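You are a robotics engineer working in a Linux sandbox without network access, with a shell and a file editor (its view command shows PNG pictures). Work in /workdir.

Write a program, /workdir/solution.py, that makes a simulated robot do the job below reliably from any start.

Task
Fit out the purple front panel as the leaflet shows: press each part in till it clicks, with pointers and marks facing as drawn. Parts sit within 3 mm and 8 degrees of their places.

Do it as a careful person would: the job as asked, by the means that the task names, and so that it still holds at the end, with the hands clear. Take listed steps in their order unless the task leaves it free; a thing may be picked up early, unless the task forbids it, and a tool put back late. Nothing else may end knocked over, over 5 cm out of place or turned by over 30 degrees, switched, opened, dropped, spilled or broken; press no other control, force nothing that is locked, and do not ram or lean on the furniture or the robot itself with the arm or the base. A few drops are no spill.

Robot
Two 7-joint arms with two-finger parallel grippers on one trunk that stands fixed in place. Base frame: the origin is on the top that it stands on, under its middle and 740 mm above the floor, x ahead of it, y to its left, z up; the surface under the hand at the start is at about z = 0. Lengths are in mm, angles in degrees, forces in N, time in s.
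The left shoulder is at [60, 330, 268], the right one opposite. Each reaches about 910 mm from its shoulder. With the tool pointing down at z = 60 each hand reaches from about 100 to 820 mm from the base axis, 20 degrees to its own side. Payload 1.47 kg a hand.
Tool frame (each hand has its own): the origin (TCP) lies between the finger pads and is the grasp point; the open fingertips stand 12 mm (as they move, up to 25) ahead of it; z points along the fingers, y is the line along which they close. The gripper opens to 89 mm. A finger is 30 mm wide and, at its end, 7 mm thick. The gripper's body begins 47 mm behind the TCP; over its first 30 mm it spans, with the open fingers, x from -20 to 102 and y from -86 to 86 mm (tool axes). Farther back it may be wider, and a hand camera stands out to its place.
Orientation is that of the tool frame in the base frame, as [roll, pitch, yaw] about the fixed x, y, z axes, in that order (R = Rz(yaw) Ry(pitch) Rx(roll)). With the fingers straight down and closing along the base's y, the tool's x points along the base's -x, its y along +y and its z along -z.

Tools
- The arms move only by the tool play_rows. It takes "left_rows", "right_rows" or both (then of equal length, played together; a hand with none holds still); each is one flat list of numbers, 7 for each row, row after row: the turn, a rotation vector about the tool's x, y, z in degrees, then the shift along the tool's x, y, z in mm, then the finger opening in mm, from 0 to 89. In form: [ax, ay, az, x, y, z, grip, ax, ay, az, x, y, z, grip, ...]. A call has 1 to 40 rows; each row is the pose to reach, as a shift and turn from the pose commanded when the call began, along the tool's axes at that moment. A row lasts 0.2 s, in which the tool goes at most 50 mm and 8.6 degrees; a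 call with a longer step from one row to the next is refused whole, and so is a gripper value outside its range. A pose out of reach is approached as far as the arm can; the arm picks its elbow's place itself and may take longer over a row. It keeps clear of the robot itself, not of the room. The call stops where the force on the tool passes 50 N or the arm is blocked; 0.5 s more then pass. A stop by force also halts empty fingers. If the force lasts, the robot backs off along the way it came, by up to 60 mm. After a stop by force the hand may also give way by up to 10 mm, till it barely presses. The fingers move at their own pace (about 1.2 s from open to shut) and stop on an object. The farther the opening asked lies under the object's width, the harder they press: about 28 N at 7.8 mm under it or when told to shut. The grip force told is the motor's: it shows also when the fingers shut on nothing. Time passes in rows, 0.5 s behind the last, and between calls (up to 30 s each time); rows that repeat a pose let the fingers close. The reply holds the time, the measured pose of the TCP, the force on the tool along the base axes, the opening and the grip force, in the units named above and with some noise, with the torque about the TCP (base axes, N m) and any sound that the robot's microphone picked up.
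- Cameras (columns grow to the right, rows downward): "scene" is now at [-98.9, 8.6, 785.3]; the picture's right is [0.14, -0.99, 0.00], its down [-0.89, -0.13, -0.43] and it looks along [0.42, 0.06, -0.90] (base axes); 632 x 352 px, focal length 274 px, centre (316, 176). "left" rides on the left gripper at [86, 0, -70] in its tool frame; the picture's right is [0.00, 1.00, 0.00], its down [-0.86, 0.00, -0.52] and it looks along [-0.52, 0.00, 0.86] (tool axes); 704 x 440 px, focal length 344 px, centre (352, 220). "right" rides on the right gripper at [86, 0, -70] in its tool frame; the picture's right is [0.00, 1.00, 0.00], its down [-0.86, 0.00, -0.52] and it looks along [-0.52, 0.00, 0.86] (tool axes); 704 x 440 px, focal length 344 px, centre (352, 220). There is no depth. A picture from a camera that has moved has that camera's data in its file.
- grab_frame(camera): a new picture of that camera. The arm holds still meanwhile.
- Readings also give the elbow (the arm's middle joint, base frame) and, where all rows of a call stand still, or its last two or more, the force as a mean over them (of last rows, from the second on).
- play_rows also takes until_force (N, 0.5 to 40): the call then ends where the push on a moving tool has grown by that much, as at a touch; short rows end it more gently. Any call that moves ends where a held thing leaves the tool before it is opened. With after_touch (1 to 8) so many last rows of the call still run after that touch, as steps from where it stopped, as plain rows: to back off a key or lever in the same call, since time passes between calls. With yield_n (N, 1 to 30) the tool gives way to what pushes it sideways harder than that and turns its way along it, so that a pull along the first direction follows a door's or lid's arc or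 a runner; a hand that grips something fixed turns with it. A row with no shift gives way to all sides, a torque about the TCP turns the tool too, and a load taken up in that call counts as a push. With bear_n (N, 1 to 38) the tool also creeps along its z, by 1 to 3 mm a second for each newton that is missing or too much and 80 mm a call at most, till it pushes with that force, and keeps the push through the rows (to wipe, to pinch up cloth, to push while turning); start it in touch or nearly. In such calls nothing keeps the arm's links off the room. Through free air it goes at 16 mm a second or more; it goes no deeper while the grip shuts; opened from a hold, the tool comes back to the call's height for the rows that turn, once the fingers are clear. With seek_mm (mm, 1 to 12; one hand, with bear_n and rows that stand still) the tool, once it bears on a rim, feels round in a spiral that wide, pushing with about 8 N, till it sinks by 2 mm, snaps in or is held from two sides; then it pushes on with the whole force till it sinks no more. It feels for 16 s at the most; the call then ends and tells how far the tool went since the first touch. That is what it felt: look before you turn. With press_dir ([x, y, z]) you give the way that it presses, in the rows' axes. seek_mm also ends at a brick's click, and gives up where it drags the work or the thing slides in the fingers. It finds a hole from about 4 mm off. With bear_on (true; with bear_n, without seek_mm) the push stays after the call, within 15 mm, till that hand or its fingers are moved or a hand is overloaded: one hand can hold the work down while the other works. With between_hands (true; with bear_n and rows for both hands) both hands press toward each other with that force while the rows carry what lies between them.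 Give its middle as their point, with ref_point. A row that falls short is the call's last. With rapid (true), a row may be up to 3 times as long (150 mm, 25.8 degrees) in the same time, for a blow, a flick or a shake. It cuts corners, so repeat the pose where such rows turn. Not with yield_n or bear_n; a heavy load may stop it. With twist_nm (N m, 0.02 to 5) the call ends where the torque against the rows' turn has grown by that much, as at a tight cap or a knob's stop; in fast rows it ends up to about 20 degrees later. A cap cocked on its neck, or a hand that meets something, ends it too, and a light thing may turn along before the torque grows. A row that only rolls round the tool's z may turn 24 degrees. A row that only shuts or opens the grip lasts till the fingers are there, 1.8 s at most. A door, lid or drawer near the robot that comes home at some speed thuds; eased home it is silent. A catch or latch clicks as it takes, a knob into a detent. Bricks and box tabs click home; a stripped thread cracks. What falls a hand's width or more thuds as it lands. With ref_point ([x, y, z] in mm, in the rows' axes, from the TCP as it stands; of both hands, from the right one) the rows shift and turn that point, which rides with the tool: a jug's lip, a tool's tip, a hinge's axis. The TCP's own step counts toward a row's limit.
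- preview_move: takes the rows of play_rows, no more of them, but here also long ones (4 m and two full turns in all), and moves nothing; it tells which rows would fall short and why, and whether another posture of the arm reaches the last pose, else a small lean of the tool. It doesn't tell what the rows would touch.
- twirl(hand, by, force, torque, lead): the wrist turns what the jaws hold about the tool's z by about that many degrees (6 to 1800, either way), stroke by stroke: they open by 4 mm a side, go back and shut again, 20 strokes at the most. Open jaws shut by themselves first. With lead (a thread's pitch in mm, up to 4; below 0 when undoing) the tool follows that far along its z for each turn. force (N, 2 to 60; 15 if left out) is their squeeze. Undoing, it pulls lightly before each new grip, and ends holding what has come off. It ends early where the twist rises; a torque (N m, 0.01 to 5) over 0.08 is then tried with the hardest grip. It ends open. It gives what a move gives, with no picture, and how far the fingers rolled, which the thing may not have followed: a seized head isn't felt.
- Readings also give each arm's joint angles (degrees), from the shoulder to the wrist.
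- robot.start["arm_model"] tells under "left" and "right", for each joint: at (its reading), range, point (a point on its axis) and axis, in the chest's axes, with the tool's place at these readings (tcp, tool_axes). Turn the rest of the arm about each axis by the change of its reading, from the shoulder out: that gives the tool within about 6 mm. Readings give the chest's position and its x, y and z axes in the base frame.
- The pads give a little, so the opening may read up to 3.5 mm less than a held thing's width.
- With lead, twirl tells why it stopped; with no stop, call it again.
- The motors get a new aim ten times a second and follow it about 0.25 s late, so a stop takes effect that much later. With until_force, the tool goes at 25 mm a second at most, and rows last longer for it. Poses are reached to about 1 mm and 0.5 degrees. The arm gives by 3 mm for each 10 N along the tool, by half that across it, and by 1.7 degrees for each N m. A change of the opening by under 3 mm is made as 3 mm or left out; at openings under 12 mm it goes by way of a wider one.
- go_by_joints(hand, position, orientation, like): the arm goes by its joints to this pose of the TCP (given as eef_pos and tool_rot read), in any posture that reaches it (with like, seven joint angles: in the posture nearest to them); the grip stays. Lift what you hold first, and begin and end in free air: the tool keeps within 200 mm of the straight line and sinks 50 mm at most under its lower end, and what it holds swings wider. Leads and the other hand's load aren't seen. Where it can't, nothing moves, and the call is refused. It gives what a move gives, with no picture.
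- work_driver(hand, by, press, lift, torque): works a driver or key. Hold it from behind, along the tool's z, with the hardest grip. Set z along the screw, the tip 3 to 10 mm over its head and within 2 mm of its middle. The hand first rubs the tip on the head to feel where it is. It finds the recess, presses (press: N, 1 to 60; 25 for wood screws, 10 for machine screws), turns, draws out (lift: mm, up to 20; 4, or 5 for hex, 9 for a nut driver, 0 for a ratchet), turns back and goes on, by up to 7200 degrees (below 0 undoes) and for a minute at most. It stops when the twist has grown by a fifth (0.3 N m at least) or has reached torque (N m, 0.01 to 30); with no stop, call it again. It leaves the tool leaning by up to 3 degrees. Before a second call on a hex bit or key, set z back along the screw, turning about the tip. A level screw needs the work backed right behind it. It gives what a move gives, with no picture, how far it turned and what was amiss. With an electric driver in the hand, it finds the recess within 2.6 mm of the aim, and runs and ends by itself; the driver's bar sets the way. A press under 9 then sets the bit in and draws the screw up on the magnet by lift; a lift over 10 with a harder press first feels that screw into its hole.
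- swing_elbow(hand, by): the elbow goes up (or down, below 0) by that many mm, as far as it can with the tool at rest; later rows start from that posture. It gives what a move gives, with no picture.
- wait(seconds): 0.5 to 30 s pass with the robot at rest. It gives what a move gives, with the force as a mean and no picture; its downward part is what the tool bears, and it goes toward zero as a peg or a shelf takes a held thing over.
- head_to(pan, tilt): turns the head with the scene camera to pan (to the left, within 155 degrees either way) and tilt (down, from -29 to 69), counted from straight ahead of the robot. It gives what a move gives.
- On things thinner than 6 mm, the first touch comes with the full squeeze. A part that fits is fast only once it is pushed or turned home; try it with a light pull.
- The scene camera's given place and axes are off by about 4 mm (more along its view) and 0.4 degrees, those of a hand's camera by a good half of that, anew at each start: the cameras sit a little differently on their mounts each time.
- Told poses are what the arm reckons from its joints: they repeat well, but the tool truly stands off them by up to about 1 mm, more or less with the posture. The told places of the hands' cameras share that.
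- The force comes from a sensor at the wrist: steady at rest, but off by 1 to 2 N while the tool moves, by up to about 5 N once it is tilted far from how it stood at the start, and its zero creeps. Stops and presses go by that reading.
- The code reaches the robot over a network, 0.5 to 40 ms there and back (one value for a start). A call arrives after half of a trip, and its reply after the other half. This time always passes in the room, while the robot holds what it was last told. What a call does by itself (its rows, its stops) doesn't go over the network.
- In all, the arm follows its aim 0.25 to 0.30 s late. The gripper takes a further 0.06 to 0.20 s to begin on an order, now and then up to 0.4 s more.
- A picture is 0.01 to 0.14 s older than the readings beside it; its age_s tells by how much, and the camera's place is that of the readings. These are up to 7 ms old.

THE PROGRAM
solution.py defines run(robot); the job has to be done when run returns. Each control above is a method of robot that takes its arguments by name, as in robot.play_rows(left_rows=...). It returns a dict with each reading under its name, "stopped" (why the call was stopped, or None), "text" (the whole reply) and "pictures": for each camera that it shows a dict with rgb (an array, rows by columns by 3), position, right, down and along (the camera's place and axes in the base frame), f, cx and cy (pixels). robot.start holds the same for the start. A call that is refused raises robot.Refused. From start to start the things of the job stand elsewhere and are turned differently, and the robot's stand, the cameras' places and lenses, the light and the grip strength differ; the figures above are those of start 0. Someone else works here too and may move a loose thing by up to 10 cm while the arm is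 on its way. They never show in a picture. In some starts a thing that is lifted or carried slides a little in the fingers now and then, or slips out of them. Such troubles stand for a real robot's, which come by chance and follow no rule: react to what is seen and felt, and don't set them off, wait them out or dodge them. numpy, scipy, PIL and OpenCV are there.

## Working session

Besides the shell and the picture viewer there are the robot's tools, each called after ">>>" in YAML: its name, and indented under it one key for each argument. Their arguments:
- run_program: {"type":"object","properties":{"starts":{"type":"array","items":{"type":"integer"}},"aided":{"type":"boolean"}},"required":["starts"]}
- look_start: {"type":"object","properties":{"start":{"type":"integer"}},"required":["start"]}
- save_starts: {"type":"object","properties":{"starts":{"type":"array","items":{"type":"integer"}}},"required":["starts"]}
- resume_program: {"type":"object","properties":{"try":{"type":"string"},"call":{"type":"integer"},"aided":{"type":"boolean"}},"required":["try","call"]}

Start 0 reads:
clock: 0.0
left_eef_pos: [361.6, 150.4, 354.0]
left_tool_rot: [180.0, 0.0, -180.0]
left_force: [0.0, 0.0, 0.0]
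left_ft_torque: [0.0, 0.0, 0.0]
left_width: 89.0
left_grip_force: 0.1
left_joint angles: [61.3, -27.1, -23.1, 119.7, -10.4, 85.6, -138.6]
left_elbow: [34.0, 418.9, 550.9]
right_eef_pos: [367.9, -134.7, 331.3]
right_tool_rot: [180.0, 0.0, 180.0]
right_force: [0.0, 0.0, 0.0]
right_ft_torque: [0.0, 0.0, 0.0]
right_width: 89.0
right_grip_force: 0.2
right_joint angles: [61.4, -24.6, -23.1, 121.7, -9.5, 81.3, -138.4]
right_elbow: [41.0, -408.1, 555.1]
chest position: [0.0, -0.1, 268.0]
chest axes: [[1.0, 0.0004, 0.0], [-0.0004, 1.0, 0.0], [0.0, 0.0, 1.0]]
head pan, tilt: [8.1, 64.7]
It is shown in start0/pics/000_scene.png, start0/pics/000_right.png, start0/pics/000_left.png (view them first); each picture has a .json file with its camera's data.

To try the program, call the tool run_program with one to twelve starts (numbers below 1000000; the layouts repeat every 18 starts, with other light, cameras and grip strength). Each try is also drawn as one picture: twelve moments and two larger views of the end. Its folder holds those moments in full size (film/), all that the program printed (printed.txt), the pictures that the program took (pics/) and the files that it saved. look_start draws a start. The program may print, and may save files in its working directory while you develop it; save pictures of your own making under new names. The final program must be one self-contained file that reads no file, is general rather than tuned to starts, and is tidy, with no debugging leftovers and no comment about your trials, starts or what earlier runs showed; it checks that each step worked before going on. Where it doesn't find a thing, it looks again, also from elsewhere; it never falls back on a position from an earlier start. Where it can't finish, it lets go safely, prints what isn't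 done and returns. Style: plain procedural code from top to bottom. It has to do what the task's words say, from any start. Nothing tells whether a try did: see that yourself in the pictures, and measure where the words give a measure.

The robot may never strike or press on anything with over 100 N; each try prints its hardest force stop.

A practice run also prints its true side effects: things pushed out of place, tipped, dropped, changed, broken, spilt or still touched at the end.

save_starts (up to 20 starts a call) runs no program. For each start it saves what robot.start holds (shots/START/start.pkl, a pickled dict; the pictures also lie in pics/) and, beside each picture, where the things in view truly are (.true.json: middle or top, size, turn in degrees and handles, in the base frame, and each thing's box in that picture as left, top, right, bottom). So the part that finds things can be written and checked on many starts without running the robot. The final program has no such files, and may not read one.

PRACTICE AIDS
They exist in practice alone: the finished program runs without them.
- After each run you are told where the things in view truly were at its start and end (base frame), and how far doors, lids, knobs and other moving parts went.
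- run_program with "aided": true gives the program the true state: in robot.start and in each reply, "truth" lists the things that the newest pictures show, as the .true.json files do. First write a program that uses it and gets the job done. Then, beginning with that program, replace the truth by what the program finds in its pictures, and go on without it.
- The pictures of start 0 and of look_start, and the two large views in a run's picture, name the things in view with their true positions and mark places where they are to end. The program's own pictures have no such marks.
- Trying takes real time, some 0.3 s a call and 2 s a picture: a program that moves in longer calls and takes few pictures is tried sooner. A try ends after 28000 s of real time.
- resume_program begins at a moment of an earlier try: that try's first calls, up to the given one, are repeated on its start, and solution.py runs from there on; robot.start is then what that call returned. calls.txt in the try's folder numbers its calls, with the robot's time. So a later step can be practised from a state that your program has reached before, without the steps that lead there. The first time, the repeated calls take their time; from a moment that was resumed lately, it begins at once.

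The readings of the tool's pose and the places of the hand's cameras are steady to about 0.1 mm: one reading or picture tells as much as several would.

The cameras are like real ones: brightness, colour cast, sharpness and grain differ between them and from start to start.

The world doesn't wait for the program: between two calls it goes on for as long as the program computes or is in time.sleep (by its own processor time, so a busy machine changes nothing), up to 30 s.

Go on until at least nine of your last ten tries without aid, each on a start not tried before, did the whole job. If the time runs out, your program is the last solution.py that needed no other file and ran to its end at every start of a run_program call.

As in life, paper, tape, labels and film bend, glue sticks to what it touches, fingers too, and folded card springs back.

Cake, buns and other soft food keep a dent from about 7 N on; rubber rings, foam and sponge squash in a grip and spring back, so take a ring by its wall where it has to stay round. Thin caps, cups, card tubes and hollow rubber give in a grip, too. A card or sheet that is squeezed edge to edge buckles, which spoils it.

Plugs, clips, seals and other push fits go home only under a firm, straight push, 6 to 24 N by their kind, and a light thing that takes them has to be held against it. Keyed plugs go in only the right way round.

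```bash
cd /workdir; ls -laR . | head -50; cat start0/pics/*.json; nproc; python3 -V
```

```text
.:
total 16
drwxr-xr-x  4 agent agent 4096 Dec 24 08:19 .
drwxr-xr-x 22 root  root  4096 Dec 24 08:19 ..
drwxr-xr-x  2 agent agent 4096 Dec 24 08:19 pics
drwxr-xr-x  3 agent agent 4096 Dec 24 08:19 start0

./pics:
total 8
drwxr-xr-x 2 agent agent 4096 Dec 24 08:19 .
drwxr-xr-x 4 agent agent 4096 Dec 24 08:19 ..

./start0:
total 12
drwxr-xr-x 3 agent agent 4096 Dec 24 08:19 .
drwxr-xr-x 4 agent agent 4096 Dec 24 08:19 ..
drwxr-xr-x 2 agent agent 4096 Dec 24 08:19 pics

./start0/pics:
total 1156
drwxr-xr-x 2 agent agent   4096 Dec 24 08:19 .
drwxr-xr-x 3 agent agent   4096 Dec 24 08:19 ..
-rw-r--r-- 1 agent agent    191 Jan  1  1970 000_left.json
-rw-r--r-- 1 agent agent 407435 Jan  1  1970 000_left.png
-rw-r--r-- 1 agent agent    193 Jan  1  1970 000_right.json
-rw-r--r-- 1 agent agent 409706 Jan  1  1970 000_right.png
-rw-r--r-- 1 agent agent    191 Jan  1  1970 000_scene.json
-rw-r--r-- 1 agent agent 336036 Jan  1  1970 000_scene.png
{"position": [274.8, 150.3, 424.0], "right": [0.0006, 1.0, 0.0009], "down": [0.8557, -0.001, 0.5175], "along": [0.5175, 0.0005, -0.8557], "f": 343.7, "cx": 352.0, "cy": 220.0, "age_s": 0.034}{"position": [283.4, -135.7, 400.9], "right": [0.0001, 1.0, 0.0013], "down": [0.8558, -0.0007, 0.5173], "along": [0.5173, 0.0011, -0.8558], "f": 343.7, "cx": 352.0, "cy": 220.0, "age_s": 0.023}{"position": [-98.9, 8.6, 785.3], "right": [0.1411, -0.99, 0.0], "down": [-0.8947, -0.1275, -0.4281], "along": [0.4238, 0.0604, -0.9037], "f": 274.4, "cx": 316.0, "cy": 176.0, "age_s": 0.044}2
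Python 3.13.15
```

View /workdir/start0/pics/000_scene.png

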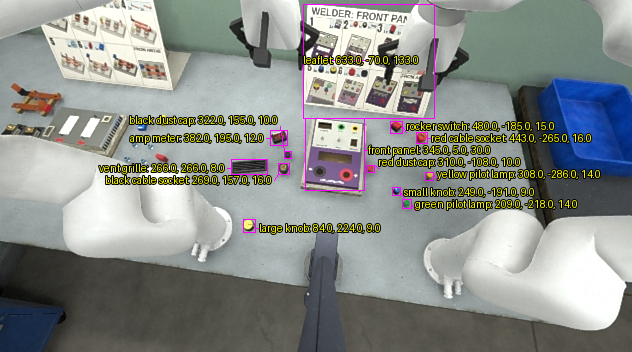

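View /workdir/start0/pics/000_right.png

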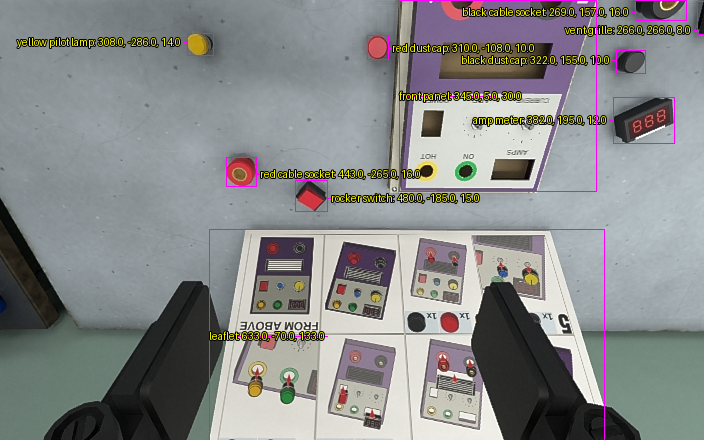

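View /workdir/start0/pics/000_left.png

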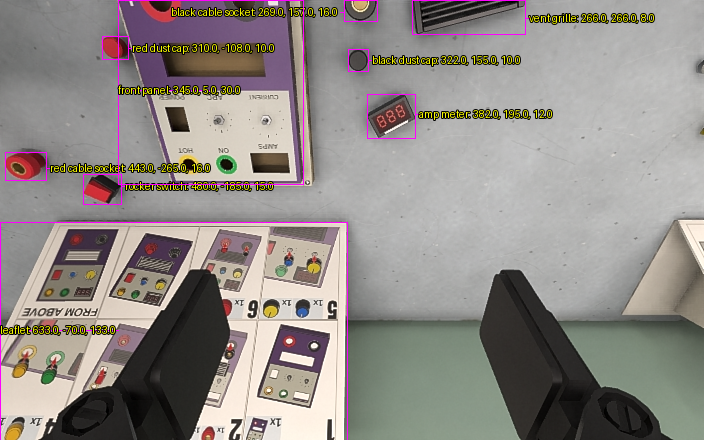

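>>> save_starts:
  starts: [0,1,2,3,4,5,6,7,8,9,10,11,12,13,14,15,16,17]

```text
shots/0: start.pkl, pics/000_scene.true.json, pics/000_right.true.json, pics/000_left.true.json
shots/1: start.pkl, pics/000_scene.true.json, pics/000_right.true.json, pics/000_left.true.json
shots/2: start.pkl, pics/000_scene.true.json, pics/000_right.true.json, pics/000_left.true.json
shots/3: start.pkl, pics/000_scene.true.json, pics/000_right.true.json, pics/000_left.true.json
shots/4: start.pkl, pics/000_scene.true.json, pics/000_right.true.json, pics/000_left.true.json
shots/5: start.pkl, pics/000_scene.true.json, pics/000_right.true.json, pics/000_left.true.json
shots/6: start.pkl, pics/000_scene.true.json, pics/000_right.true.json, pics/000_left.true.json
shots/7: start.pkl, pics/000_scene.true.json, pics/000_right.true.json, pics/000_left.true.json
shots/8: start.pkl, pics/000_scene.true.json, pics/000_right.true.json, pics/000_left.true.json
shots/9: start.pkl, pics/000_scene.true.json, pics/000_right.true.json, pics/000_left.true.json
shots/10: start.pkl, pics/000_scene.true.json, pics/000_right.true.json, pics/000_left.true.json
shots/11: start.pkl, pics/000_scene.true.json, pics/000_right.true.json, pics/000_left.true.json
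shots/12: start.pkl, pics/000_scene.true.json, pics/000_right.true.json, pics/000_left.true.json
shots/13: start.pkl, pics/000_scene.true.json, pics/000_right.true.json, pics/000_left.true.json
shots/14: start.pkl, pics/000_scene.true.json, pics/000_right.true.json, pics/000_left.true.json
shots/15: start.pkl, pics/000_scene.true.json, pics/000_right.true.json, pics/000_left.true.json
shots/16: start.pkl, pics/000_scene.true.json, pics/000_right.true.json, pics/000_left.true.json
shots/17: start.pkl, pics/000_scene.true.json, pics/000_right.true.json, pics/000_left.true.json
```

```bash
cd /workdir; ls shots/0 shots/0/pics; cat shots/0/pics/000_scene.true.json; python3 -c "
import pickle
s=pickle.load(open('shots/0/start.pkl','rb'))
for k,v in s.items():
    if k!='pictures': print(k,repr(v))
"
python3 -c "
from PIL import Image
for k in range(3):
    W=Image.new('RGB',(632*2,352*3))
    for i in range(6):
        W.paste(Image.open(f'shots/{k*6+i}/pics/000_scene.png'),((i%2)*632,(i//2)*352))
    W.save(f'pics/all{k}.png')
"; pip list 2>/dev/null
```

```text
shots/0:
pics
start.pkl

shots/0/pics:
000_left.json
000_left.png
000_left.true.json
000_right.json
000_right.png
000_right.true.json
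000_scene.json
000_scene.png
000_scene.true.json
{"time_s": 0.0, "things": [{"name": "black cable socket", "centre": [269.0, 157.0, 16.0], "size": [32.0, 32.0, 31.0], "yaw": 86.0, "tilt": 0, "foot_top_z": [0.0, 31.0], "box": [278, 163, 289, 174]}, {"name": "black dust cap", "centre": [322.0, 155.0, 10.0], "size": [21.0, 21.0, 20.0], "yaw": -44.0, "tilt": 0, "foot_top_z": [0.0, 20.0], "box": [284, 151, 291, 158]}, {"name": "red cable socket", "centre": [443.0, -265.0, 16.0], "size": [32.0, 32.0, 31.0], "yaw": -63.0, "tilt": 0, "foot_top_z": [0.0, 31.0], "box": [416, 132, 427, 143]}, {"name": "red dust cap", "centre": [310.0, -108.0, 10.0], "size": [21.0, 21.0, 20.0], "yaw": 47.0, "tilt": 0, "foot_top_z": [0.0, 20.0], "box": [367, 165, 374, 172]}, {"name": "green pilot lamp", "centre": [209.0, -218.0, 14.0], "size": [19.0, 19.0, 28.0], "yaw": -174.0, "tilt": 0, "foot_top_z": [0.0, 28.0], "box": [402, 199, 411, 208]}, {"name": "yellow pilot lamp", "centre": [308.0, -286.0, 14.0], "size": [19.0, 19.0, 28.0], "yaw": 59.0, "tilt": 0, "foot_top_z": [0.0, 28.0], "box": [425, 172, 433, 180]}, {"name": "large knob", "centre": [84.0, 224.0, 9.0], "size": [31.0, 31.0, 19.0], "yaw": 179.0, "tilt": 0, "foot_top_z": [0.0, 19.0], "box": [243, 219, 255, 232]}, {"name": "small knob", "centre": [249.0, -191.0, 9.0], "size": [20.0, 20.0, 19.0], "yaw": -34.0, "tilt": 0, "foot_top_z": [0.0, 19.0], "box": [392, 187, 400, 195]}, {"name": "rocker switch", "centre": [480.0, -185.0, 15.0], "size": [25.0, 32.0, 30.0], "yaw": 139.0, "tilt": 0, "foot_top_z": [0.0, 30.0], "box": [390, 121, 402, 133]}, {"name": "amp meter", "centre": [382.0, 195.0, 12.0], "size": [49.0, 30.0, 23.0], "yaw": 119.0, "tilt": 0, "foot_top_z": [0.0, 23.0], "box": [270, 130, 287, 145]}, {"name": "vent grille", "centre": [266.0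, 266.0, 8.0], "size": [110.0, 38.0, 16.0], "yaw": 103.0, "tilt": 0, "foot_top_z": [0.0, 16.0], "box": [231, 159, 267, 174]}, {"name": "front panel", "centre": [345.0, 5.0, 30.0], "size": [160.0, 230.0, 43.0], "yaw": -90.0, "tilt": 0, "foot_top_z": [8.0, 51.0], "box": [305, 118, 364, 190]}, {"name": "leaflet", "centre": [633.0, -70.0, 133.0], "size": [420.0, 193.0, 265.0], "yaw": -90.0, "tilt": 0, "foot_top_z": [0.0, 265.0], "box": [303, 4, 434, 118]}]}stopped None
text 'clock: 0.0\nleft_eef_pos: [361.6, 150.4, 354.0]\nleft_tool_rot: [180.0, 0.0, -180.0]\nleft_force: [0.0, 0.0, 0.0]\nleft_ft_torque: [0.0, 0.0, 0.0]\nleft_width: 89.0\nleft_grip_force: 0.1\nleft_joint angles: [61.3, -27.1, -23.1, 119.7, -10.4, 85.6, -138.6]\nleft_elbow: [34.0, 418.9, 550.9]\nright_eef_pos: [367.9, -134.7, 331.3]\nright_tool_rot: [180.0, 0.0, 180.0]\nright_force: [0.0, 0.0, 0.0]\nright_ft_torque: [0.0, 0.0, 0.0]\nright_width: 89.0\nright_grip_force: 0.2\nright_joint angles: [61.4, -24.6, -23.1, 121.7, -9.5, 81.3, -138.4]\nright_elbow: [41.0, -408.1, 555.1]\nchest position: [0.0, -0.1, 268.0]\nchest axes: [[1.0, 0.0004, 0.0], [-0.0004, 1.0, 0.0], [0.0, 0.0, 1.0]]\nhead pan, tilt: [8.1, 64.7]'
clock 0.0
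left_eef_pos [361.6, 150.4, 354.0]
left_tool_rot [180.0, 0.0, -180.0]
left_force [0.0, 0.0, 0.0]
left_ft_torque [0.0, 0.0, 0.0]
left_width 89.0
left_grip_force 0.1
left_joint angles [61.3, -27.1, -23.1, 119.7, -10.4, 85.6, -138.6]
left_elbow [34.0, 418.9, 550.9]
right_eef_pos [367.9, -134.7, 331.3]
right_tool_rot [180.0, 0.0, 180.0]
right_force [0.0, 0.0, 0.0]
right_ft_torque [0.0, 0.0, 0.0]
right_width 89.0
right_grip_force 0.2
right_joint angles [61.4, -24.6, -23.1, 121.7, -9.5, 81.3, -138.4]
right_elbow [41.0, -408.1, 555.1]
chest position [0.0, -0.1, 268.0]
chest axes [[1.0, 0.0004, 0.0], [-0.0004, 1.0, 0.0], [0.0, 0.0, 1.0]]
head pan, tilt [8.1, 64.7]
arm_model {'left': {'at': [61.34, -27.13, -23.1, 119.69, -10.35, 85.6, -138.64], 'range': [[-175.0, 175.0], [-116.0, 118.0], [-175.0, 175.0], [-3.0, 181.0], [-175.0, 175.0], [-95.0, 178.0], [-175.0, 175.0]], 'point': [[60.0, 330.0, 0.0], [60.0, 330.0, 0.0], [-4.1, 447.2, 260.8], [34.6, 419.4, 282.8], [304.5, 200.4, 332.7], [304.5, 200.4, 332.7], [361.6, 150.2, 235.7]], 'axis': [[0.0, 0.0, -1.0], [0.8775, 0.4796, 0.0], [0.2187, -0.4001, -0.89], [0.6396, 0.7476, -0.1789], [-0.7485, 0.6587, 0.0765], [0.6606, 0.7507, 0.0002], [-0.0004, 0.0, 1.0]], 'slides': [False, False, False, False, False, False, False], 'tcp': [361.7, 150.2, 85.9], 'tool_axes': [[-1.0, -0.0002, -0.0004], [-0.0002, 1.0, 0.0], [0.0004, 0.0, -1.0]]}, 'right': {'at': [61.36, -24.6, -23.08, 121.68, -9.51, 81.27, -138.39], 'range': [[-175.0, 175.0], [-116.0, 118.0], [-175.0, 175.0], [-3.0, 181.0], [-175.0, 175.0], [-95.0, 178.0], [-175.0, 175.0]], 'point': [[60.0, -330.0, 0.0], [60.0, -330.0, 0.0], [1.5, -437.0, 266.4], [40.7, -408.4, 286.6], [310.9, -185.3, 310.2], [310.9, -185.3, 310.2], [367.7, -134.8, 213.2]], 'axis': [[0.0, 0.0, 1.0], [-0.8776, 0.4794,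 0.0], [-0.1995, -0.3653, 0.9093], [-0.6365, 0.7538, 0.1632], [0.7388, 0.6566, -0.1517], [-0.6643, 0.7474, -0.0001], [0.0002, 0.0, -1.0]], 'slides': [False, False, False, False, False, False, False], 'tcp': [367.7, -134.8, 63.4], 'tool_axes': [[-1.0, -0.0004, -0.0002], [-0.0004, 1.0, 0.0], [0.0002, 0.0, -1.0]]}}
```

View /workdir/pics/all0.png

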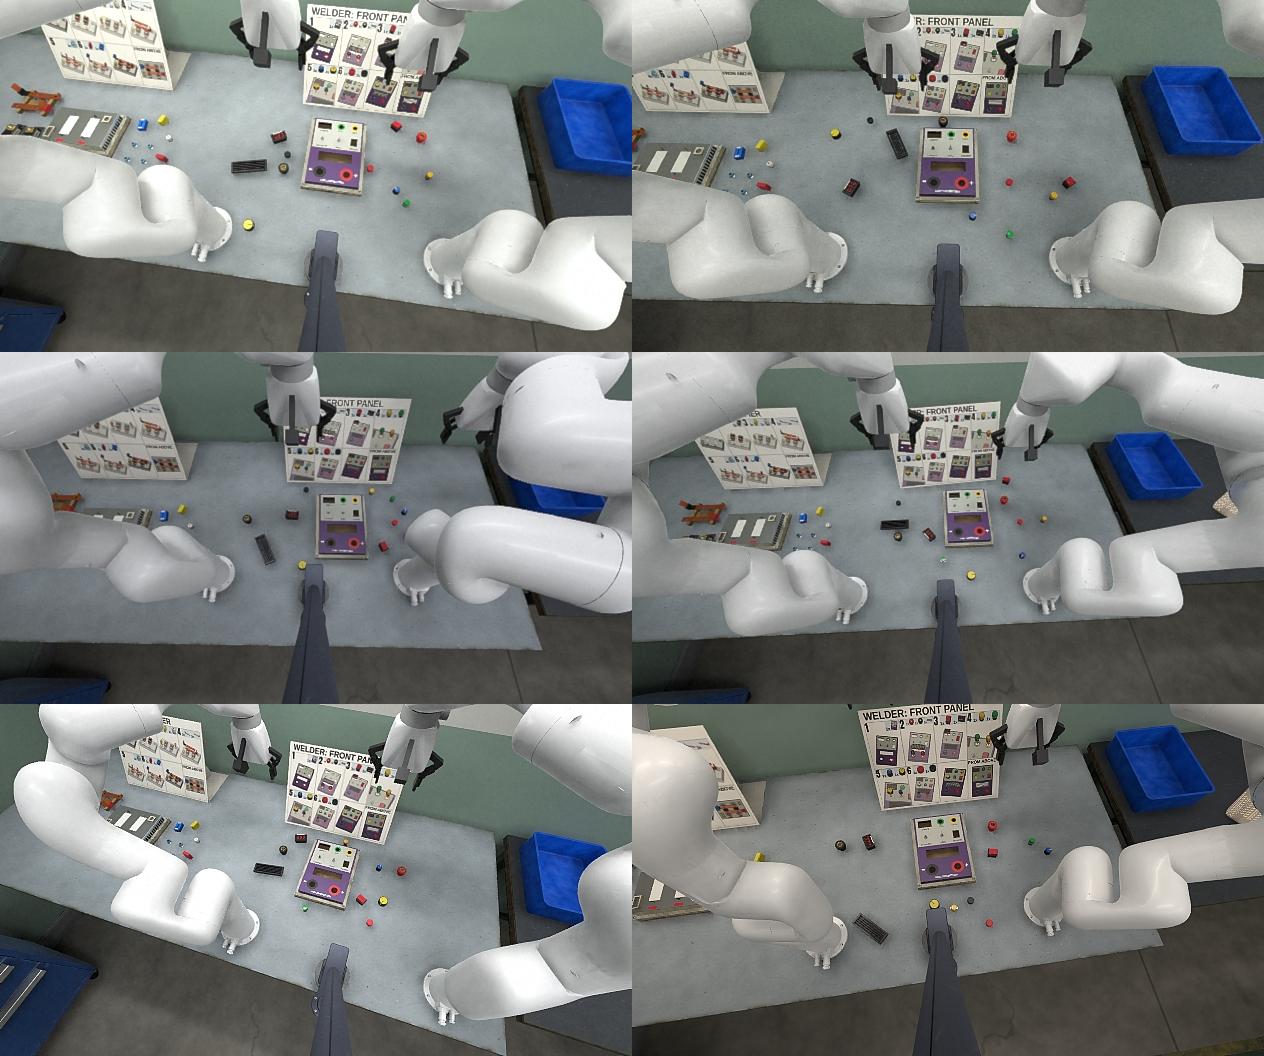

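View /workdir/pics/all1.png

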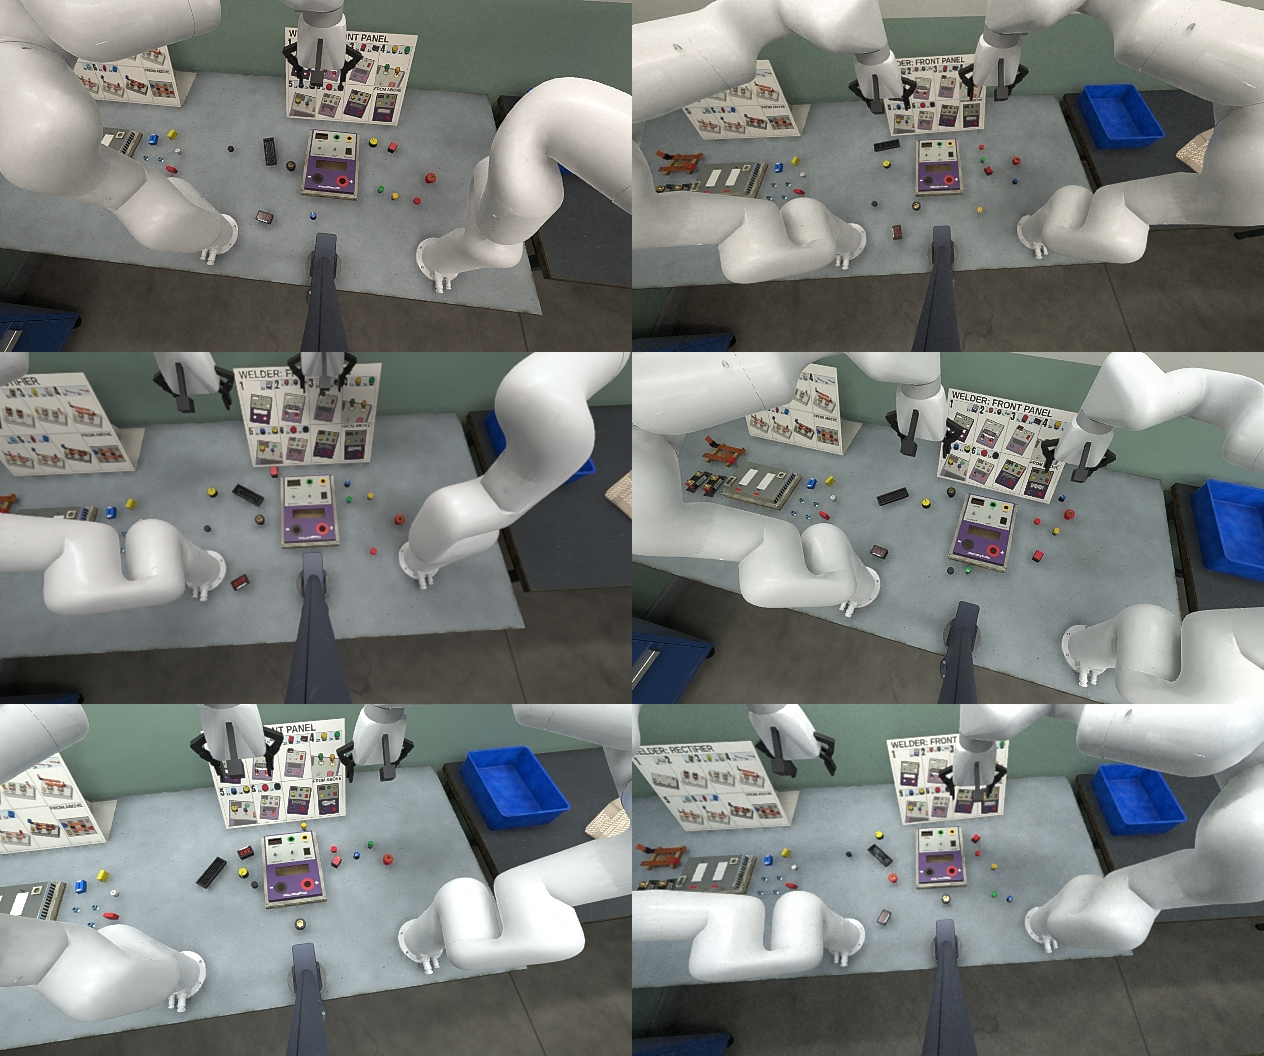

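View /workdir/pics/all2.png

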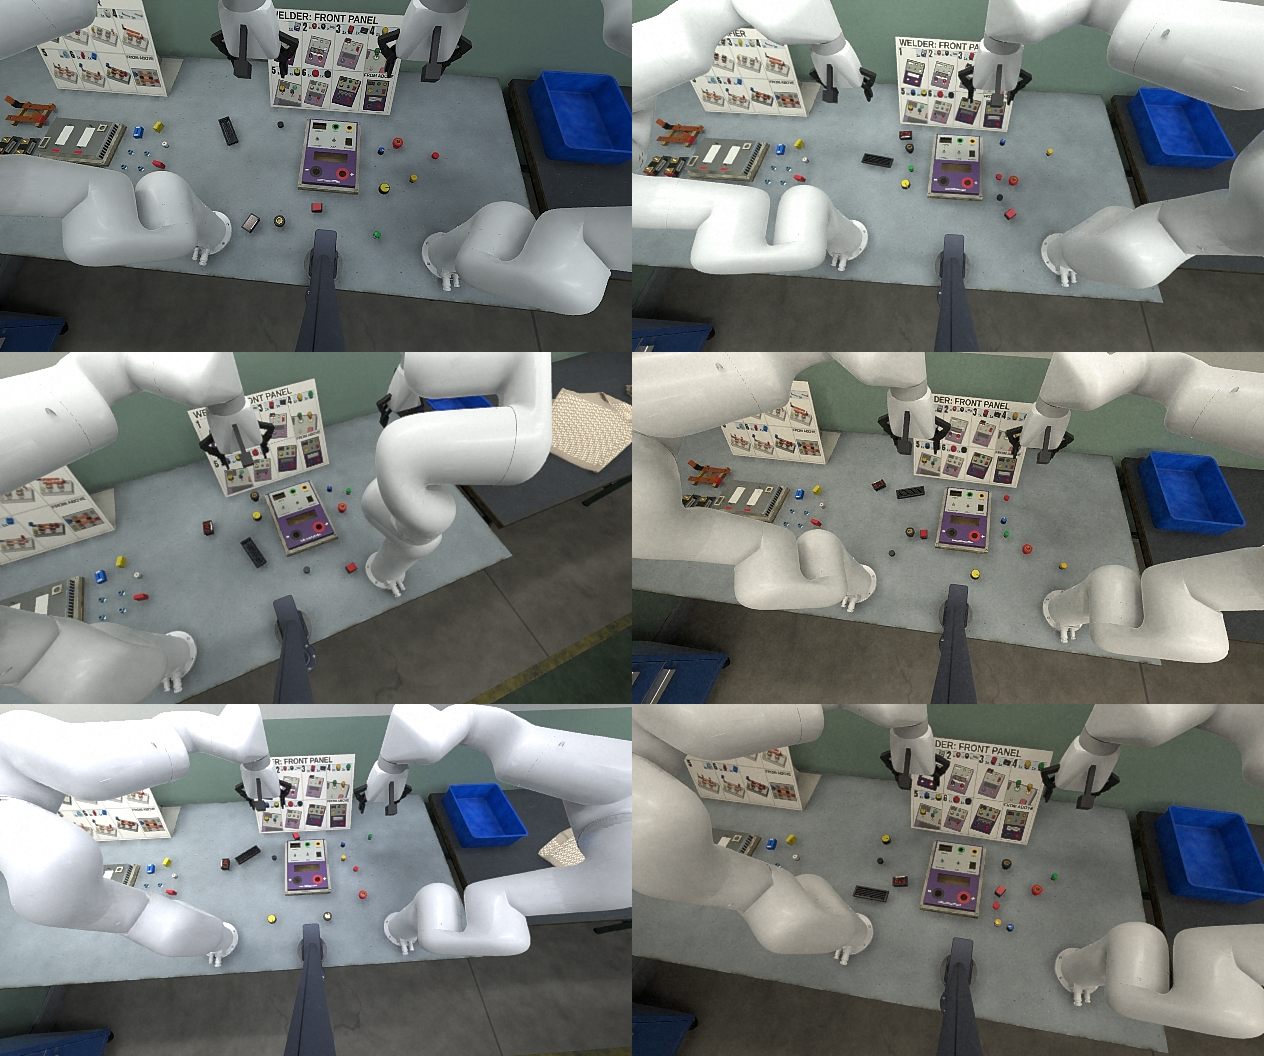

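```bash
cd /workdir; python3 -c "
import json,pickle,collections
D=collections.defaultdict(list)
for i in range(18):
    T={}
    for c in ('scene','left','right'):
        for t in json.load(open(f'shots/{i}/pics/000_{c}.true.json'))['things']: T[t['name']]=t
    for n,t in T.items(): D[n].append((i,t))
    s=pickle.load(open(f'shots/{i}/start.pkl','rb'))
    print(i,len(T),s['left_eef_pos'],s['left_tool_rot'],s['right_eef_pos'],s['right_tool_rot'],s['head pan, tilt'],[round(p['f']) for p in s['pictures'].values()], s['left_joint angles'], s['right_joint angles'])
for n,L in D.items():
    print(n,set(tuple(t['size']) for i,t in L))
    print('   ',' | '.join(f\"{i}:{int(t['centre'][0])},{int(t['centre'][1])} y{int(t['yaw'])}\"+(f\" TILT{t['tilt']}\" if t['tilt'] else '') for i,t in L))
"
```

```text
0 13 [361.6, 150.4, 354.0] [180.0, 0.0, -180.0] [367.9, -134.7, 331.3] [180.0, 0.0, 180.0] [8.1, 64.7] [274, 344, 344] [61.3, -27.1, -23.1, 119.7, -10.4, 85.6, -138.6] [61.4, -24.6, -23.1, 121.7, -9.5, 81.3, -138.4]
1 13 [375.6, 111.4, 314.5] [180.0, 0.0, -180.0] [354.8, -166.0, 361.5] [-179.9, 0.0, 180.0] [1.0, 63.0] [290, 344, 344] [60.8, -20.2, -21.9, 121.3, -7.6, 77.6, -138.3] [63.6, -30.5, -24.9, 120.2, -12.5, 88.0, -137.7]
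2 12 [317.0, 45.0, 371.2] [180.0, 0.0, -180.0] [380.1, -395.4, 310.2] [-179.9, 0.0, -180.0] [0.7, 66.4] [231, 344, 344] [41.4, -17.8, 5.4, 111.4, 1.6, 86.2, -133.7] [-47.0, -34.4, 26.7, 130.7, 14.8, 81.0, 153.3]
3 12 [372.8, 119.8, 370.2] [-180.0, 0.0, -179.9] [403.3, -227.5, 287.0] [-179.9, 0.0, 180.0] [-2.8, 63.4] [223, 344, 344] [60.4, -20.7, -21.0, 112.7, -7.3, 86.7, -138.9] [77.5, -38.0, -46.8, 128.6, -27.1, 80.7, -137.7]
4 14 [490.5, 391.5, 271.4] [180.0, 0.0, -180.0] [462.1, -25.2, 358.9] [-179.9, -0.1, 179.9] [17.1, 61.8] [239, 344, 344] [81.7, -41.4, -69.8, 115.9, -38.7, 83.0, -156.5] [27.8, 5.9, 10.1, 88.5, -1.0, 85.8, -142.0]
5 13 [527.2, 86.8, 365.4] [-180.0, 0.1, -179.9] [384.0, -257.5, 287.3] [180.0, 0.0, -179.9] [-8.6, 68.5] [263, 344, 344] [10.0, 11.2, 20.4, 81.4, -3.9, 88.0, -149.8] [72.7, -44.4, -44.0, 132.3, -29.3, 83.8, -138.4]
6 13 [388.2, 51.9, 339.6] [-179.9, 0.0, 180.0] [298.7, -651.6, 287.7] [179.9, -0.1, 180.0] [6.7, 63.4] [258, 344, 344] [35.1, -9.6, 4.6, 109.0, 0.9, 80.5, -140.4] [-101.0, -20.6, 41.1, 122.2, 13.9, 74.3, 114.4]
7 12 [368.5, 132.0, 331.0] [-179.9, 0.0, -179.9] [363.9, -144.8, 362.6] [-180.0, 0.0, -180.0] [-3.3, 63.2] [215, 344, 344] [61.2, -24.1, -22.8, 121.5, -9.2, 81.0, -138.4] [57.7, -25.2, -20.1, 117.4, -8.4, 86.5, -140.1]
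8 13 [399.8, 232.9, 314.5] [-179.9, 0.0, -179.9] [496.1, -48.3, 268.0] [180.0, 0.1, -180.0] [-2.9, 69.7] [252, 344, 344] [74.7, -37.5, -43.4, 125.1, -24.9, 84.5, -139.6] [11.5, 8.8, 23.1, 100.4, -3.7, 71.4, -144.5]
9 13 [344.6, 186.4, 336.0] [180.0, 0.0, -179.9] [434.3, -161.9, 263.4] [179.8, 0.1, 179.9] [15.1, 60.9] [268, 344, 344] [52.6, -33.3, -18.7, 127.5, -10.2, 84.5, -142.2] [83.0, -21.9, -51.7, 124.0, -18.0, 70.8, -140.5]
10 13 [385.0, 70.6, 371.0] [180.0, 0.0, 180.0] [411.4, -212.1, 303.6] [180.0, 0.1, -180.0] [-8.4, 63.4] [276, 344, 344] [39.8, -11.5, -1.1, 105.7, -0.2, 85.8, -141.2] [79.2, -34.5, -46.8, 124.2, -24.7, 81.7, -138.3]
11 14 [409.9, 308.1, 367.9] [-179.8, 0.2, -179.8] [380.6, -91.8, 291.6] [180.0, 0.0, -179.9] [-3.7, 66.0] [230, 344, 344] [80.2, -47.0, -47.0, 115.0, -32.8, 99.2, -141.9] [48.7, -15.6, -10.7, 122.3, -3.0, 73.1, -140.8]
12 13 [352.2, 171.0, 346.4] [-179.9, 0.1, 180.0] [361.7, -150.4, 358.3] [180.0, 0.0, 180.0] [5.4, 64.8] [276, 344, 344] [61.6, -31.8, -24.1, 123.7, -12.4, 85.8, -138.4] [57.7, -26.4, -20.4, 119.0, -8.9, 86.0, -140.1]
13 16 [407.5, 310.5, 268.5] [-180.0, 0.0, 180.0] [385.5, -70.7, 305.8] [180.0, 0.0, 179.9] [3.8, 62.9] [247, 344, 344] [76.3, -50.9, -52.9, 131.4, -38.3, 86.2, -140.5] [36.9, -12.3, 1.5, 117.1, 0.3, 75.1, -141.7]
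14 11 [389.9, -32.3, 302.5] [-180.0, 0.0, 180.0] [407.7, -494.6, 267.8] [-180.0, 0.0, 180.0] [-21.8, 62.5] [252, 344, 344] [43.0, 2.0, 4.8, 102.3, -0.2, 75.6, -132.3] [-68.8, -23.0, 37.6, 128.0, 14.7, 71.2, 141.8]
15 13 [362.1, 149.2, 332.7] [180.0, 0.0, 180.0] [432.1, -163.8, 270.4] [-179.8, -0.1, 180.0] [7.7, 63.2] [240, 344, 344] [61.5, -27.4, -23.7, 123.3, -10.8, 82.3, -138.3] [82.9, -22.5, -51.2, 123.1, -18.3, 72.5, -140.3]
16 13 [446.5, 121.5, 261.9] [180.0, 0.0, 180.0] [399.1, -234.1, 273.2] [-180.0, 0.1, -180.0] [-3.7, 64.0] [210, 344, 344] [26.8, -6.9, 1.5, 118.9, 0.2, 68.0, -151.8] [75.9, -39.2, -46.9, 131.5, -28.1, 79.0, -138.0]
17 13 [426.8, 179.1, 272.3] [179.9, 0.0, -180.0] [416.2, -202.4, 289.7] [-180.0, 0.0, -179.9] [9.2, 63.6] [264, 344, 344] [38.9, -16.0, -14.7, 125.6, -4.3, 70.1, -153.9] [79.8, -32.1, -48.1, 125.1, -23.8, 78.6, -138.6]
black cable socket {(32.0, 32.0, 31.0)}
    0:269,157 y86 | 1:495,24 y-162 | 2:257,246 y123 | 3:264,172 y175 | 4:382,299 y106 | 5:351,282 y-49 | 6:310,142 y-147 | 7:171,91 y137 | 8:213,164 y-75 | 9:460,151 y-90 | 10:150,1 y-147 | 11:166,-8 y95 | 12:107,133 y-127 | 13:400,179 y-159 | 14:476,-20 y-134 | 15:257,192 y85 | 16:118,-62 y29 | 17:364,-108 y-177
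black dust cap {(21.0, 21.0, 20.0)}
    0:322,155 y-44 | 1:503,267 y29 | 2:392,37 y22 | 3:421,181 y129 | 5:108,-109 y144 | 6:360,367 y-108 | 7:192,250 y-81 | 8:194,333 y128 | 9:177,78 y168 | 10:298,126 y153 | 11:374,353 y-42 | 12:443,184 y-68 | 13:230,-146 y-74 | 14:149,-96 y155 | 15:174,240 y39 | 16:391,143 y39 | 17:312,312 y171
red cable socket {(32.0, 32.0, 31.0)}
    0:443,-265 y-63 | 1:444,-196 y27 | 3:412,-254 y-109 | 4:423,-150 y17 | 5:355,-226 y-53 | 6:317,-325 y147 | 7:348,-317 y-120 | 8:189,-287 y-18 | 9:476,-262 y74 | 10:325,-301 y-153 | 11:259,178 y-11 | 12:402,-207 y-114 | 13:292,-192 y178 | 14:314,-294 y-108 | 15:246,-218 y53 | 16:196,-207 y-153 | 17:285,-209 y18
red dust cap {(21.0, 21.0, 20.0)}
    0:310,-108 y47 | 1:283,-178 y-142 | 2:258,-294 y-95 | 3:311,-302 y105 | 4:197,-77 y-172 | 5:31,-152 y106 | 6:234,-278 y101 | 7:427,-183 y66 | 8:91,-191 y-84 | 9:424,-161 y-24 | 10:392,-138 y-178 | 11:346,-140 y-154 | 12:371,-328 y125 | 13:308,-145 y170 | 15:454,-146 y25 | 16:316,-198 y163 | 17:215,-88 y-100
green pilot lamp {(19.0, 19.0, 28.0)}
    0:209,-218 y-174 | 1:124,-165 y24 | 2:357,-296 y61 | 4:181,144 y5 | 5:281,-345 y156 | 6:260,-163 y-130 | 7:362,-180 y94 | 8:273,-132 y66 | 9:190,26 y-17 | 10:392,-261 y-113 | 11:175,-178 y-109 | 12:96,-142 y-110 | 13:319,165 y68 | 14:375,-349 y-177 | 15:298,-148 y-10 | 16:475,-286 y-83 | 17:346,-267 y142
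yellow pilot lamp {(19.0, 19.0, 28.0)}
    0:308,-286 y59 | 1:240,-301 y-98 | 2:388,-218 y-68 | 3:316,-397 y138 | 4:491,78 y157 | 5:91,-54 y138 | 6:240,-207 y49 | 8:281,-204 y-104 | 9:400,-224 y104 | 10:496,-51 y-93 | 11:283,-191 y-50 | 12:281,-253 y-6 | 13:420,-333 y168 | 15:203,-337 y-86 | 16:370,-152 y-89 | 17:160,-96 y-145
large knob {(31.0, 31.0, 19.0)}
    0:84,224 y179 | 1:448,372 y53 | 2:94,40 y108 | 3:108,-91 y180 | 4:288,-107 y64 | 5:112,2 y-46 | 6:446,-137 y-57 | 7:364,218 y136 | 8:328,331 y-89 | 9:396,225 y-54 | 10:347,161 y74 | 11:457,242 y7 | 12:242,-165 y-174 | 13:260,177 y126 | 14:400,-4 y38 | 15:139,-50 y150 | 16:124,146 y112 | 17:403,317 y166
small knob {(20.0, 20.0, 19.0)}
    0:249,-191 y-34 | 1:177,-67 y-176 | 2:305,-337 y-98 | 3:174,-286 y47 | 4:420,-70 y-109 | 5:240,-393 y-174 | 6:148,46 y-67 | 7:260,-299 y-173 | 8:338,-133 y-79 | 9:548,-238 y-21 | 10:360,-209 y38 | 11:157,-232 y73 | 12:375,-157 y149 | 13:458,-164 y-129 | 14:415,-290 y-117 | 15:355,-138 y-86 | 16:445,-160 y-136 | 17:153,-136 y-6
rocker switch {(25.0, 32.0, 30.0)}
    0:480,-185 y139 | 1:285,-355 y34 | 2:163,-242 y-66 | 3:516,-281 y155 | 4:269,-33 y-27 | 5:258,-208 y164 | 6:428,-204 y-116 | 7:309,-197 y111 | 8:392,119 y-86 | 9:295,-176 y-110 | 10:342,-138 y-130 | 11:413,-139 y46 | 12:160,32 y-175 | 13:173,-177 y-141 | 14:102,-229 y8 | 15:259,143 y101 | 16:497,46 y-65 | 17:265,-96 y-122
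amp meter {(49.0, 30.0, 23.0)}
    0:382,195 y119 | 1:256,287 y157 | 2:280,85 y88 | 3:271,55 y-144 | 4:460,254 y108 | 5:354,192 y16 | 6:125,195 y-101 | 7:80,159 y-172 | 8:17,218 y-62 | 9:177,312 y-97 | 10:419,150 y110 | 11:117,205 y-27 | 12:95,216 y-26 | 13:461,204 y-82 | 14:414,163 y-5 | 15:449,359 y130 | 16:371,347 y-179 | 17:247,226 y103
vent grille {(110.0, 38.0, 16.0)}
    0:266,266 y103 | 1:415,170 y-155 | 2:147,173 y26 | 3:323,190 y91 | 4:290,323 y98 | 5:66,199 y47 | 6:367,227 y17 | 7:459,225 y101 | 8:310,208 y57 | 9:393,349 y-51 | 10:363,259 y143 | 11:364,234 y44 | 12:404,357 y30 | 13:346,291 y-98 | 14:271,44 y-165 | 15:434,228 y-71 | 16:415,258 y126 | 17:192,309 y89
front panel {(160.0, 230.0, 43.0)}
    0:345,5 y-90 | 1:345,5 y-90 | 2:245,-95 y-90 | 3:345,-95 y-90 | 4:345,105 y-90 | 5:295,-45 y-90 | 6:345,5 y-90 | 7:345,5 y-90 | 8:245,5 y-90 | 9:345,5 y-90 | 10:345,5 y-90 | 11:345,5 y-90 | 12:345,5 y-90 | 13:345,5 y-90 | 14:345,-145 y-90 | 15:345,5 y-90 | 16:345,5 y-90 | 17:295,55 y-90
leaflet {(420.0, 193.0, 265.0)}
    0:633,-70 y-90 | 1:629,5 y-90 | 2:529,-95 y-90 | 3:613,-23 y-86 | 4:627,142 y-89 | 5:576,-65 y-90 | 6:629,-14 y-89 | 7:619,6 y-87 | 8:521,-14 y-90 | 9:617,11 y-92 | 10:629,5 y-90 | 11:614,-53 y-86 | 12:620,23 y-90 | 13:614,23 y-92 | 14:624,-127 y-89 | 15:616,22 y-92 | 16:629,5 y-90 | 17:563,32 y-91
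snubber capacitor {(14.0, 31.0, 26.0)}
    4:395,695 y-105 | 13:395,595 y-105
terminal boot {(12.0, 28.0, 28.0)}
    4:255,645 y-10 | 13:255,545 y-10
thermal switch {(16.0, 16.0, 19.0)}
    11:330,550 y-90 | 13:330,550 y-90
```

```bash
mkdir -p /workdir/dev; cd /workdir; cat > dev/base.py <<'EOF'
import numpy as np, pickle, time, json
from scipy.spatial.transform import Rotation as Rot
S={}
def note(r):
    S['last']=r
    return r
def pose(hand):
    r=S['last']
    return np.array(r[hand+'_eef_pos'],float), Rot.from_euler('xyz',r[hand+'_tool_rot'],degrees=True).as_matrix()
def down(yaw=0,pitch=0):
    return Rot.from_euler('z',yaw,degrees=True).as_matrix()@np.diag([-1.,1,-1])@Rot.from_euler('y',pitch,degrees=True).as_matrix()
def rows_to(hand,p,R,grip,step=45,turn=8):
    p0,R0=pose(hand)
    d=R0.T@(np.array(p,float)-p0); a=Rot.from_matrix(R0.T@R).as_rotvec(degrees=True)
    n=int(max(1,np.ceil(np.linalg.norm(d)/step),np.ceil(np.linalg.norm(a)/turn)))
    return [[*(a*k/n),*(d*k/n),grip] for k in range(1,n+1)]
def play(hand,rows,**kw):
    return note(S['robot'].play_rows(**{hand+'_rows':[float(v) for r in rows for v in r]},**kw))
def move(hand,p,R,grip=89,step=45,turn=8,**kw):
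    return play(hand,rows_to(hand,p,R,grip,step,turn),**kw)
def grab(cam,name=None):
    r=S['robot'].grab_frame(camera=cam)
    pic=r['pictures'][cam]
    if name: pickle.dump(dict(pic=pic,truth=r.get('truth'),last={k:v for k,v in S['last'].items() if k!='pictures'}),open(name+'.pkl','wb'))
    return pic
CAM=np.array([86.,0,-70])
def cam_at(hand,c,yaw,pitch,grip=89):
    R=down(yaw,pitch)
    return move(hand,np.array(c)-R@CAM,R,grip)
EOF
cat dev/base.py > solution.py; cat >> solution.py <<'EOF'
def run(robot):
    S['robot']=robot; note(robot.start)
    import os; print(os.getcwd(), os.listdir('.'), os.path.exists('/workdir/dev'))
    T={t['name']:t for t in robot.start['truth']} if isinstance(robot.start['truth'],list) else print(robot.start['truth'])
    r=move('left',[300,400,300],down(0)); print(r['text'], r.keys(), list(r['pictures']))
    L=T['leaflet']['centre']
    for i,(dy,x,z) in enumerate([(0,380,330),(130,450,330),(0,450,330),(-130,450,330),(-130,410,240),(0,410,240),(130,410,240)]):
        r=cam_at('right',[x,L[1]+dy,z],0,28); print(r['stopped'],r['right_eef_pos'],r['right_tool_rot'])
        grab('right',f'leaf{i}')
    r=cam_at('right',[345,5,330],0,0)
    r=cam_at('right',[345,5,260],0,-31);print(r['text'])
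    grab('right','panel0')
    r=robot.grab_frame(camera='scene'); print(r['text'], r.keys())
EOF
```

```text
(no output)
```

>>> run_program:
  starts: [1]
  aided: true

```text
start 1: the program ran to its end; ended at 17 s after 19 calls; force stops 0; side effects: none; picture: runs/002_start1/film.png
truly, at the start (base frame, mm): black cable socket middle [495.0, 24.0, 16.0], turned -162.0 degrees; black dust cap middle [503.0, 267.0, 10.0], turned 29.0 degrees; red cable socket middle [444.0, -196.0, 16.0], turned 27.0 degrees; red dust cap middle [283.0, -178.0, 10.0], turned -142.0 degrees; green pilot lamp middle [124.0, -165.0, 14.0], turned 24.0 degrees; yellow pilot lamp middle [240.0, -301.0, 14.0], turned -98.0 degrees; large knob middle [448.0, 372.0, 9.0], turned 53.0 degrees; small knob middle [177.0, -67.0, 9.0], turned -176.0 degrees; rocker switch middle [285.0, -355.0, 15.0], turned 34.0 degrees; amp meter middle [256.0, 287.0, 12.0], turned 157.0 degrees; vent grille middle [415.0, 170.0, 8.0], turned -155.0 degrees; front panel middle [345.0, 5.0, 30.0], turned -90.0 degrees; leaflet middle [629.0, 5.0, 133.0], turned -90.0 degrees
truly, at the end (base frame, mm): black cable socket middle [495.0, 24.0, 16.0], turned -162.0 degrees; black dust cap middle [503.0, 267.0, 10.0], turned 29.0 degrees; red cable socket middle [444.0, -196.0, 16.0], turned 27.0 degrees; red dust cap middle [283.0, -178.0, 10.0], turned -142.0 degrees; green pilot lamp middle [124.0, -165.0, 14.0], turned 24.0 degrees; yellow pilot lamp middle [240.0, -301.0, 14.0], turned -98.0 degrees; large knob middle [448.0, 372.0, 9.0], turned 53.0 degrees; small knob middle [177.0, -67.0, 9.0], turned -176.0 degrees; rocker switch middle [285.0, -355.0, 15.0],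 turned 34.0 degrees; amp meter middle [256.0, 287.0, 12.0], turned 157.0 degrees; vent grille middle [415.0, 170.0, 8.0], turned -155.0 degrees; leaflet middle [629.0, 5.0, 133.0], turned -90.0 degrees; front panel middle [345.0, 5.0, 30.0], turned -90.0 degrees; terminal boot middle [255.0, 545.0, 14.0], turned -10.0 degrees; thermal switch middle [330.0, 550.0, 10.0], turned -90.0 degrees; large flange nut middle [295.0, 605.0, 6.0], turned -39.0 degrees
/workdir/runs/002_start1 ['.link', 'solution.py', 'printed.txt', 'pics'] True
clock: 2.8
left_eef_pos: [300.6, 399.7, 300.2]
left_tool_rot: [180.0, 0.0, -180.0]
left_force: [0.1, 0.1, -0.1]
left_ft_torque: [-0.01, 0.02, 0.0]
left_width: 88.9
left_grip_force: 0.1
left_joint angles: [40.1, -60.5, -33.3, 140.4, -28.7, 94.8, -160.5]
left_elbow: [-100.0, 502.9, 450.9]
right_eef_pos: [354.8, -166.0, 361.5]
right_tool_rot: [-179.9, 0.0, 180.0]
right_force: [0.0, 0.0, -0.1]
right_ft_torque: [0.01, 0.0, 0.01]
right_width: 88.9
right_grip_force: 0.1
right_joint angles: [63.6, -30.5, -24.9, 120.2, -12.5, 88.0, -137.7]
right_elbow: [32.0, -435.9, 545.0]
left joints allow a turn about the tool's z of: [80.0, -360.0]
chest position: [0.1, 0.2, 267.8]
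chest axes: [[1.0, 0.0, 0.0], [0.0, 1.0, 0.0], [0.0, 0.0, 1.0]]
head pan, tilt: [1.0, 63.0] dict_keys(['stopped', 'text', 'clock', 'left_eef_pos', 'left_tool_rot', 'left_force', 'left_ft_torque', 'left_width', 'left_grip_force', 'left_joint angles', 'left_elbow', 'right_eef_pos', 'right_tool_rot', 'right_force', 'right_ft_torque', 'right_width', 'right_grip_force', 'right_joint angles', 'right_elbow', "left joints allow a turn about the tool's z of", 'chest position', 'chest axes', 'head pan, tilt', 'truth', 'pictures']) []
None [423.1, 5.5, 226.9] [-180.0, -27.9, 180.0]
None [476.4, 103.3, 228.2] [-179.9, -27.8, 180.0]
None [493.2, 4.2, 227.8] [179.7, -28.4, -179.9]
None [493.5, -123.6, 227.8] [-179.8, -27.9, 179.8]
None [452.7, -126.0, 138.1] [-179.8, -27.9, 179.8]
None [453.1, 5.1, 138.8] [179.9, -28.0, -179.9]
None [452.1, 135.1, 137.0] [179.9, -28.1, -179.8]
clock: 17.2
left_eef_pos: [300.7, 399.4, 300.3]
left_tool_rot: [180.0, 0.0, -180.0]
left_force: [0.1, 0.1, -0.1]
left_ft_torque: [-0.02, 0.01, 0.0]
left_width: 88.9
left_grip_force: 0.0
left_joint angles: [40.1, -60.5, -33.3, 140.4, -28.6, 94.8, -160.4]
left_elbow: [-100.0, 501.9, 451.0]
right_eef_pos: [454.9, 5.3, 244.5]
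right_tool_rot: [-179.8, 31.1, -179.9]
right_force: [0.9, 2.1, 1.1]
right_ft_torque: [-0.26, 0.21, -0.16]
right_width: 88.9
right_grip_force: 0.1
right_joint angles: [68.6, -4.4, -21.1, 126.8, -37.7, 41.5, -107.5]
right_elbow: [86.9, -311.9, 564.1]
right joints allow a turn about the tool's z of: [280.0, -70.0]
chest position: [0.1, 0.2, 267.8]
chest axes: [[1.0, 0.0, 0.0], [0.0, 1.0, 0.0], [0.0, 0.0, 1.0]]
head pan, tilt: [1.0, 63.0]
taken dict_keys(['stopped', 'text', 'taken', 'truth', 'pictures'])
```

```bash
cd /workdir; ls runs/002_start1 runs/002_start1/pics; cat runs/002_start1/calls.txt | cut -c1-200; cat > dev/mont.py <<'EOF'
import sys,pickle,numpy as np
from PIL import Image
def load(f):
    if f.endswith('.pkl'): return Image.fromarray(np.asarray(pickle.load(open(f,'rb'))['pic']['rgb']).astype('uint8'))
    return Image.open(f).convert('RGB')
def mont(ims,cols,out):
    w=max(i.width for i in ims);h=max(i.height for i in ims)
    W=Image.new('RGB',(w*cols,h*((len(ims)+cols-1)//cols)))
    for k,i in enumerate(ims): W.paste(i,((k%cols)*w,(k//cols)*h))
    W.save(out)
if __name__=='__main__':
    import argparse
    a=argparse.ArgumentParser();a.add_argument('files',nargs='+');a.add_argument('-c',type=int,default=2);a.add_argument('-s',type=float,default=1);a.add_argument('-r',type=int,default=0);a.add_argument('-b',default=None);a.add_argument('-o',default='/workdir/pics/m.png')
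    a=a.parse_args()
    ims=[load(f) for f in a.files]
    if a.b: ims=[i.crop(tuple(map(int,a.b.split(',')))) for i in ims]
    ims=[i.rotate(a.r).resize((int(i.width*a.s),int(i.height*a.s)),Image.BICUBIC) for i in ims]
    mont(ims,a.c,a.o)
EOF
python3 dev/mont.py runs/002_start1/leaf0.pkl -r 180 -s 2 -c 1; python3 dev/mont.py runs/002_start1/leaf{1,3}.pkl -r 180 -s 1.8 -c 1 -o pics/m2.png;python3 dev/mont.py runs/002_start1/leaf{6,4}.pkl -r 180 -s 1.8 -c 1 -o pics/m3.png
```

```text
runs/002_start1:
calls.txt
film
film.png
leaf0.pkl
leaf1.pkl
leaf2.pkl
leaf3.pkl
leaf4.pkl
leaf5.pkl
leaf6.pkl
panel0.pkl
pics
printed.txt
solution.py

runs/002_start1/pics:
000_left.json
000_left.png
000_right.json
000_right.png
000_scene.json
000_scene.png
003_right.json
003_right.png
006_right.json
006_right.png
008_right.json
008_right.png
010_right.json
010_right.png
013_right.json
013_right.png
015_right.json
015_right.png
017_right.json
017_right.png
021_right.json
021_right.png
022_scene.json
022_scene.png
1 2.8 s play_rows
2 4.6 s play_rows
3 4.6 s grab_frame
4 6.1 s play_rows
5 6.1 s grab_frame
6 7.6 s play_rows
7 7.6 s grab_frame
8 9.5 s play_rows
9 9.5 s grab_frame
10 11.5 s play_rows
11 11.5 s grab_frame
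12 12.7 s play_rows
13 12.7 s grab_frame
14 14.0 s play_rows
15 14.0 s grab_frame
16 15.7 s play_rows
17 17.2 s play_rows
18 17.2 s grab_frame
19 17.2 s grab_frame
```

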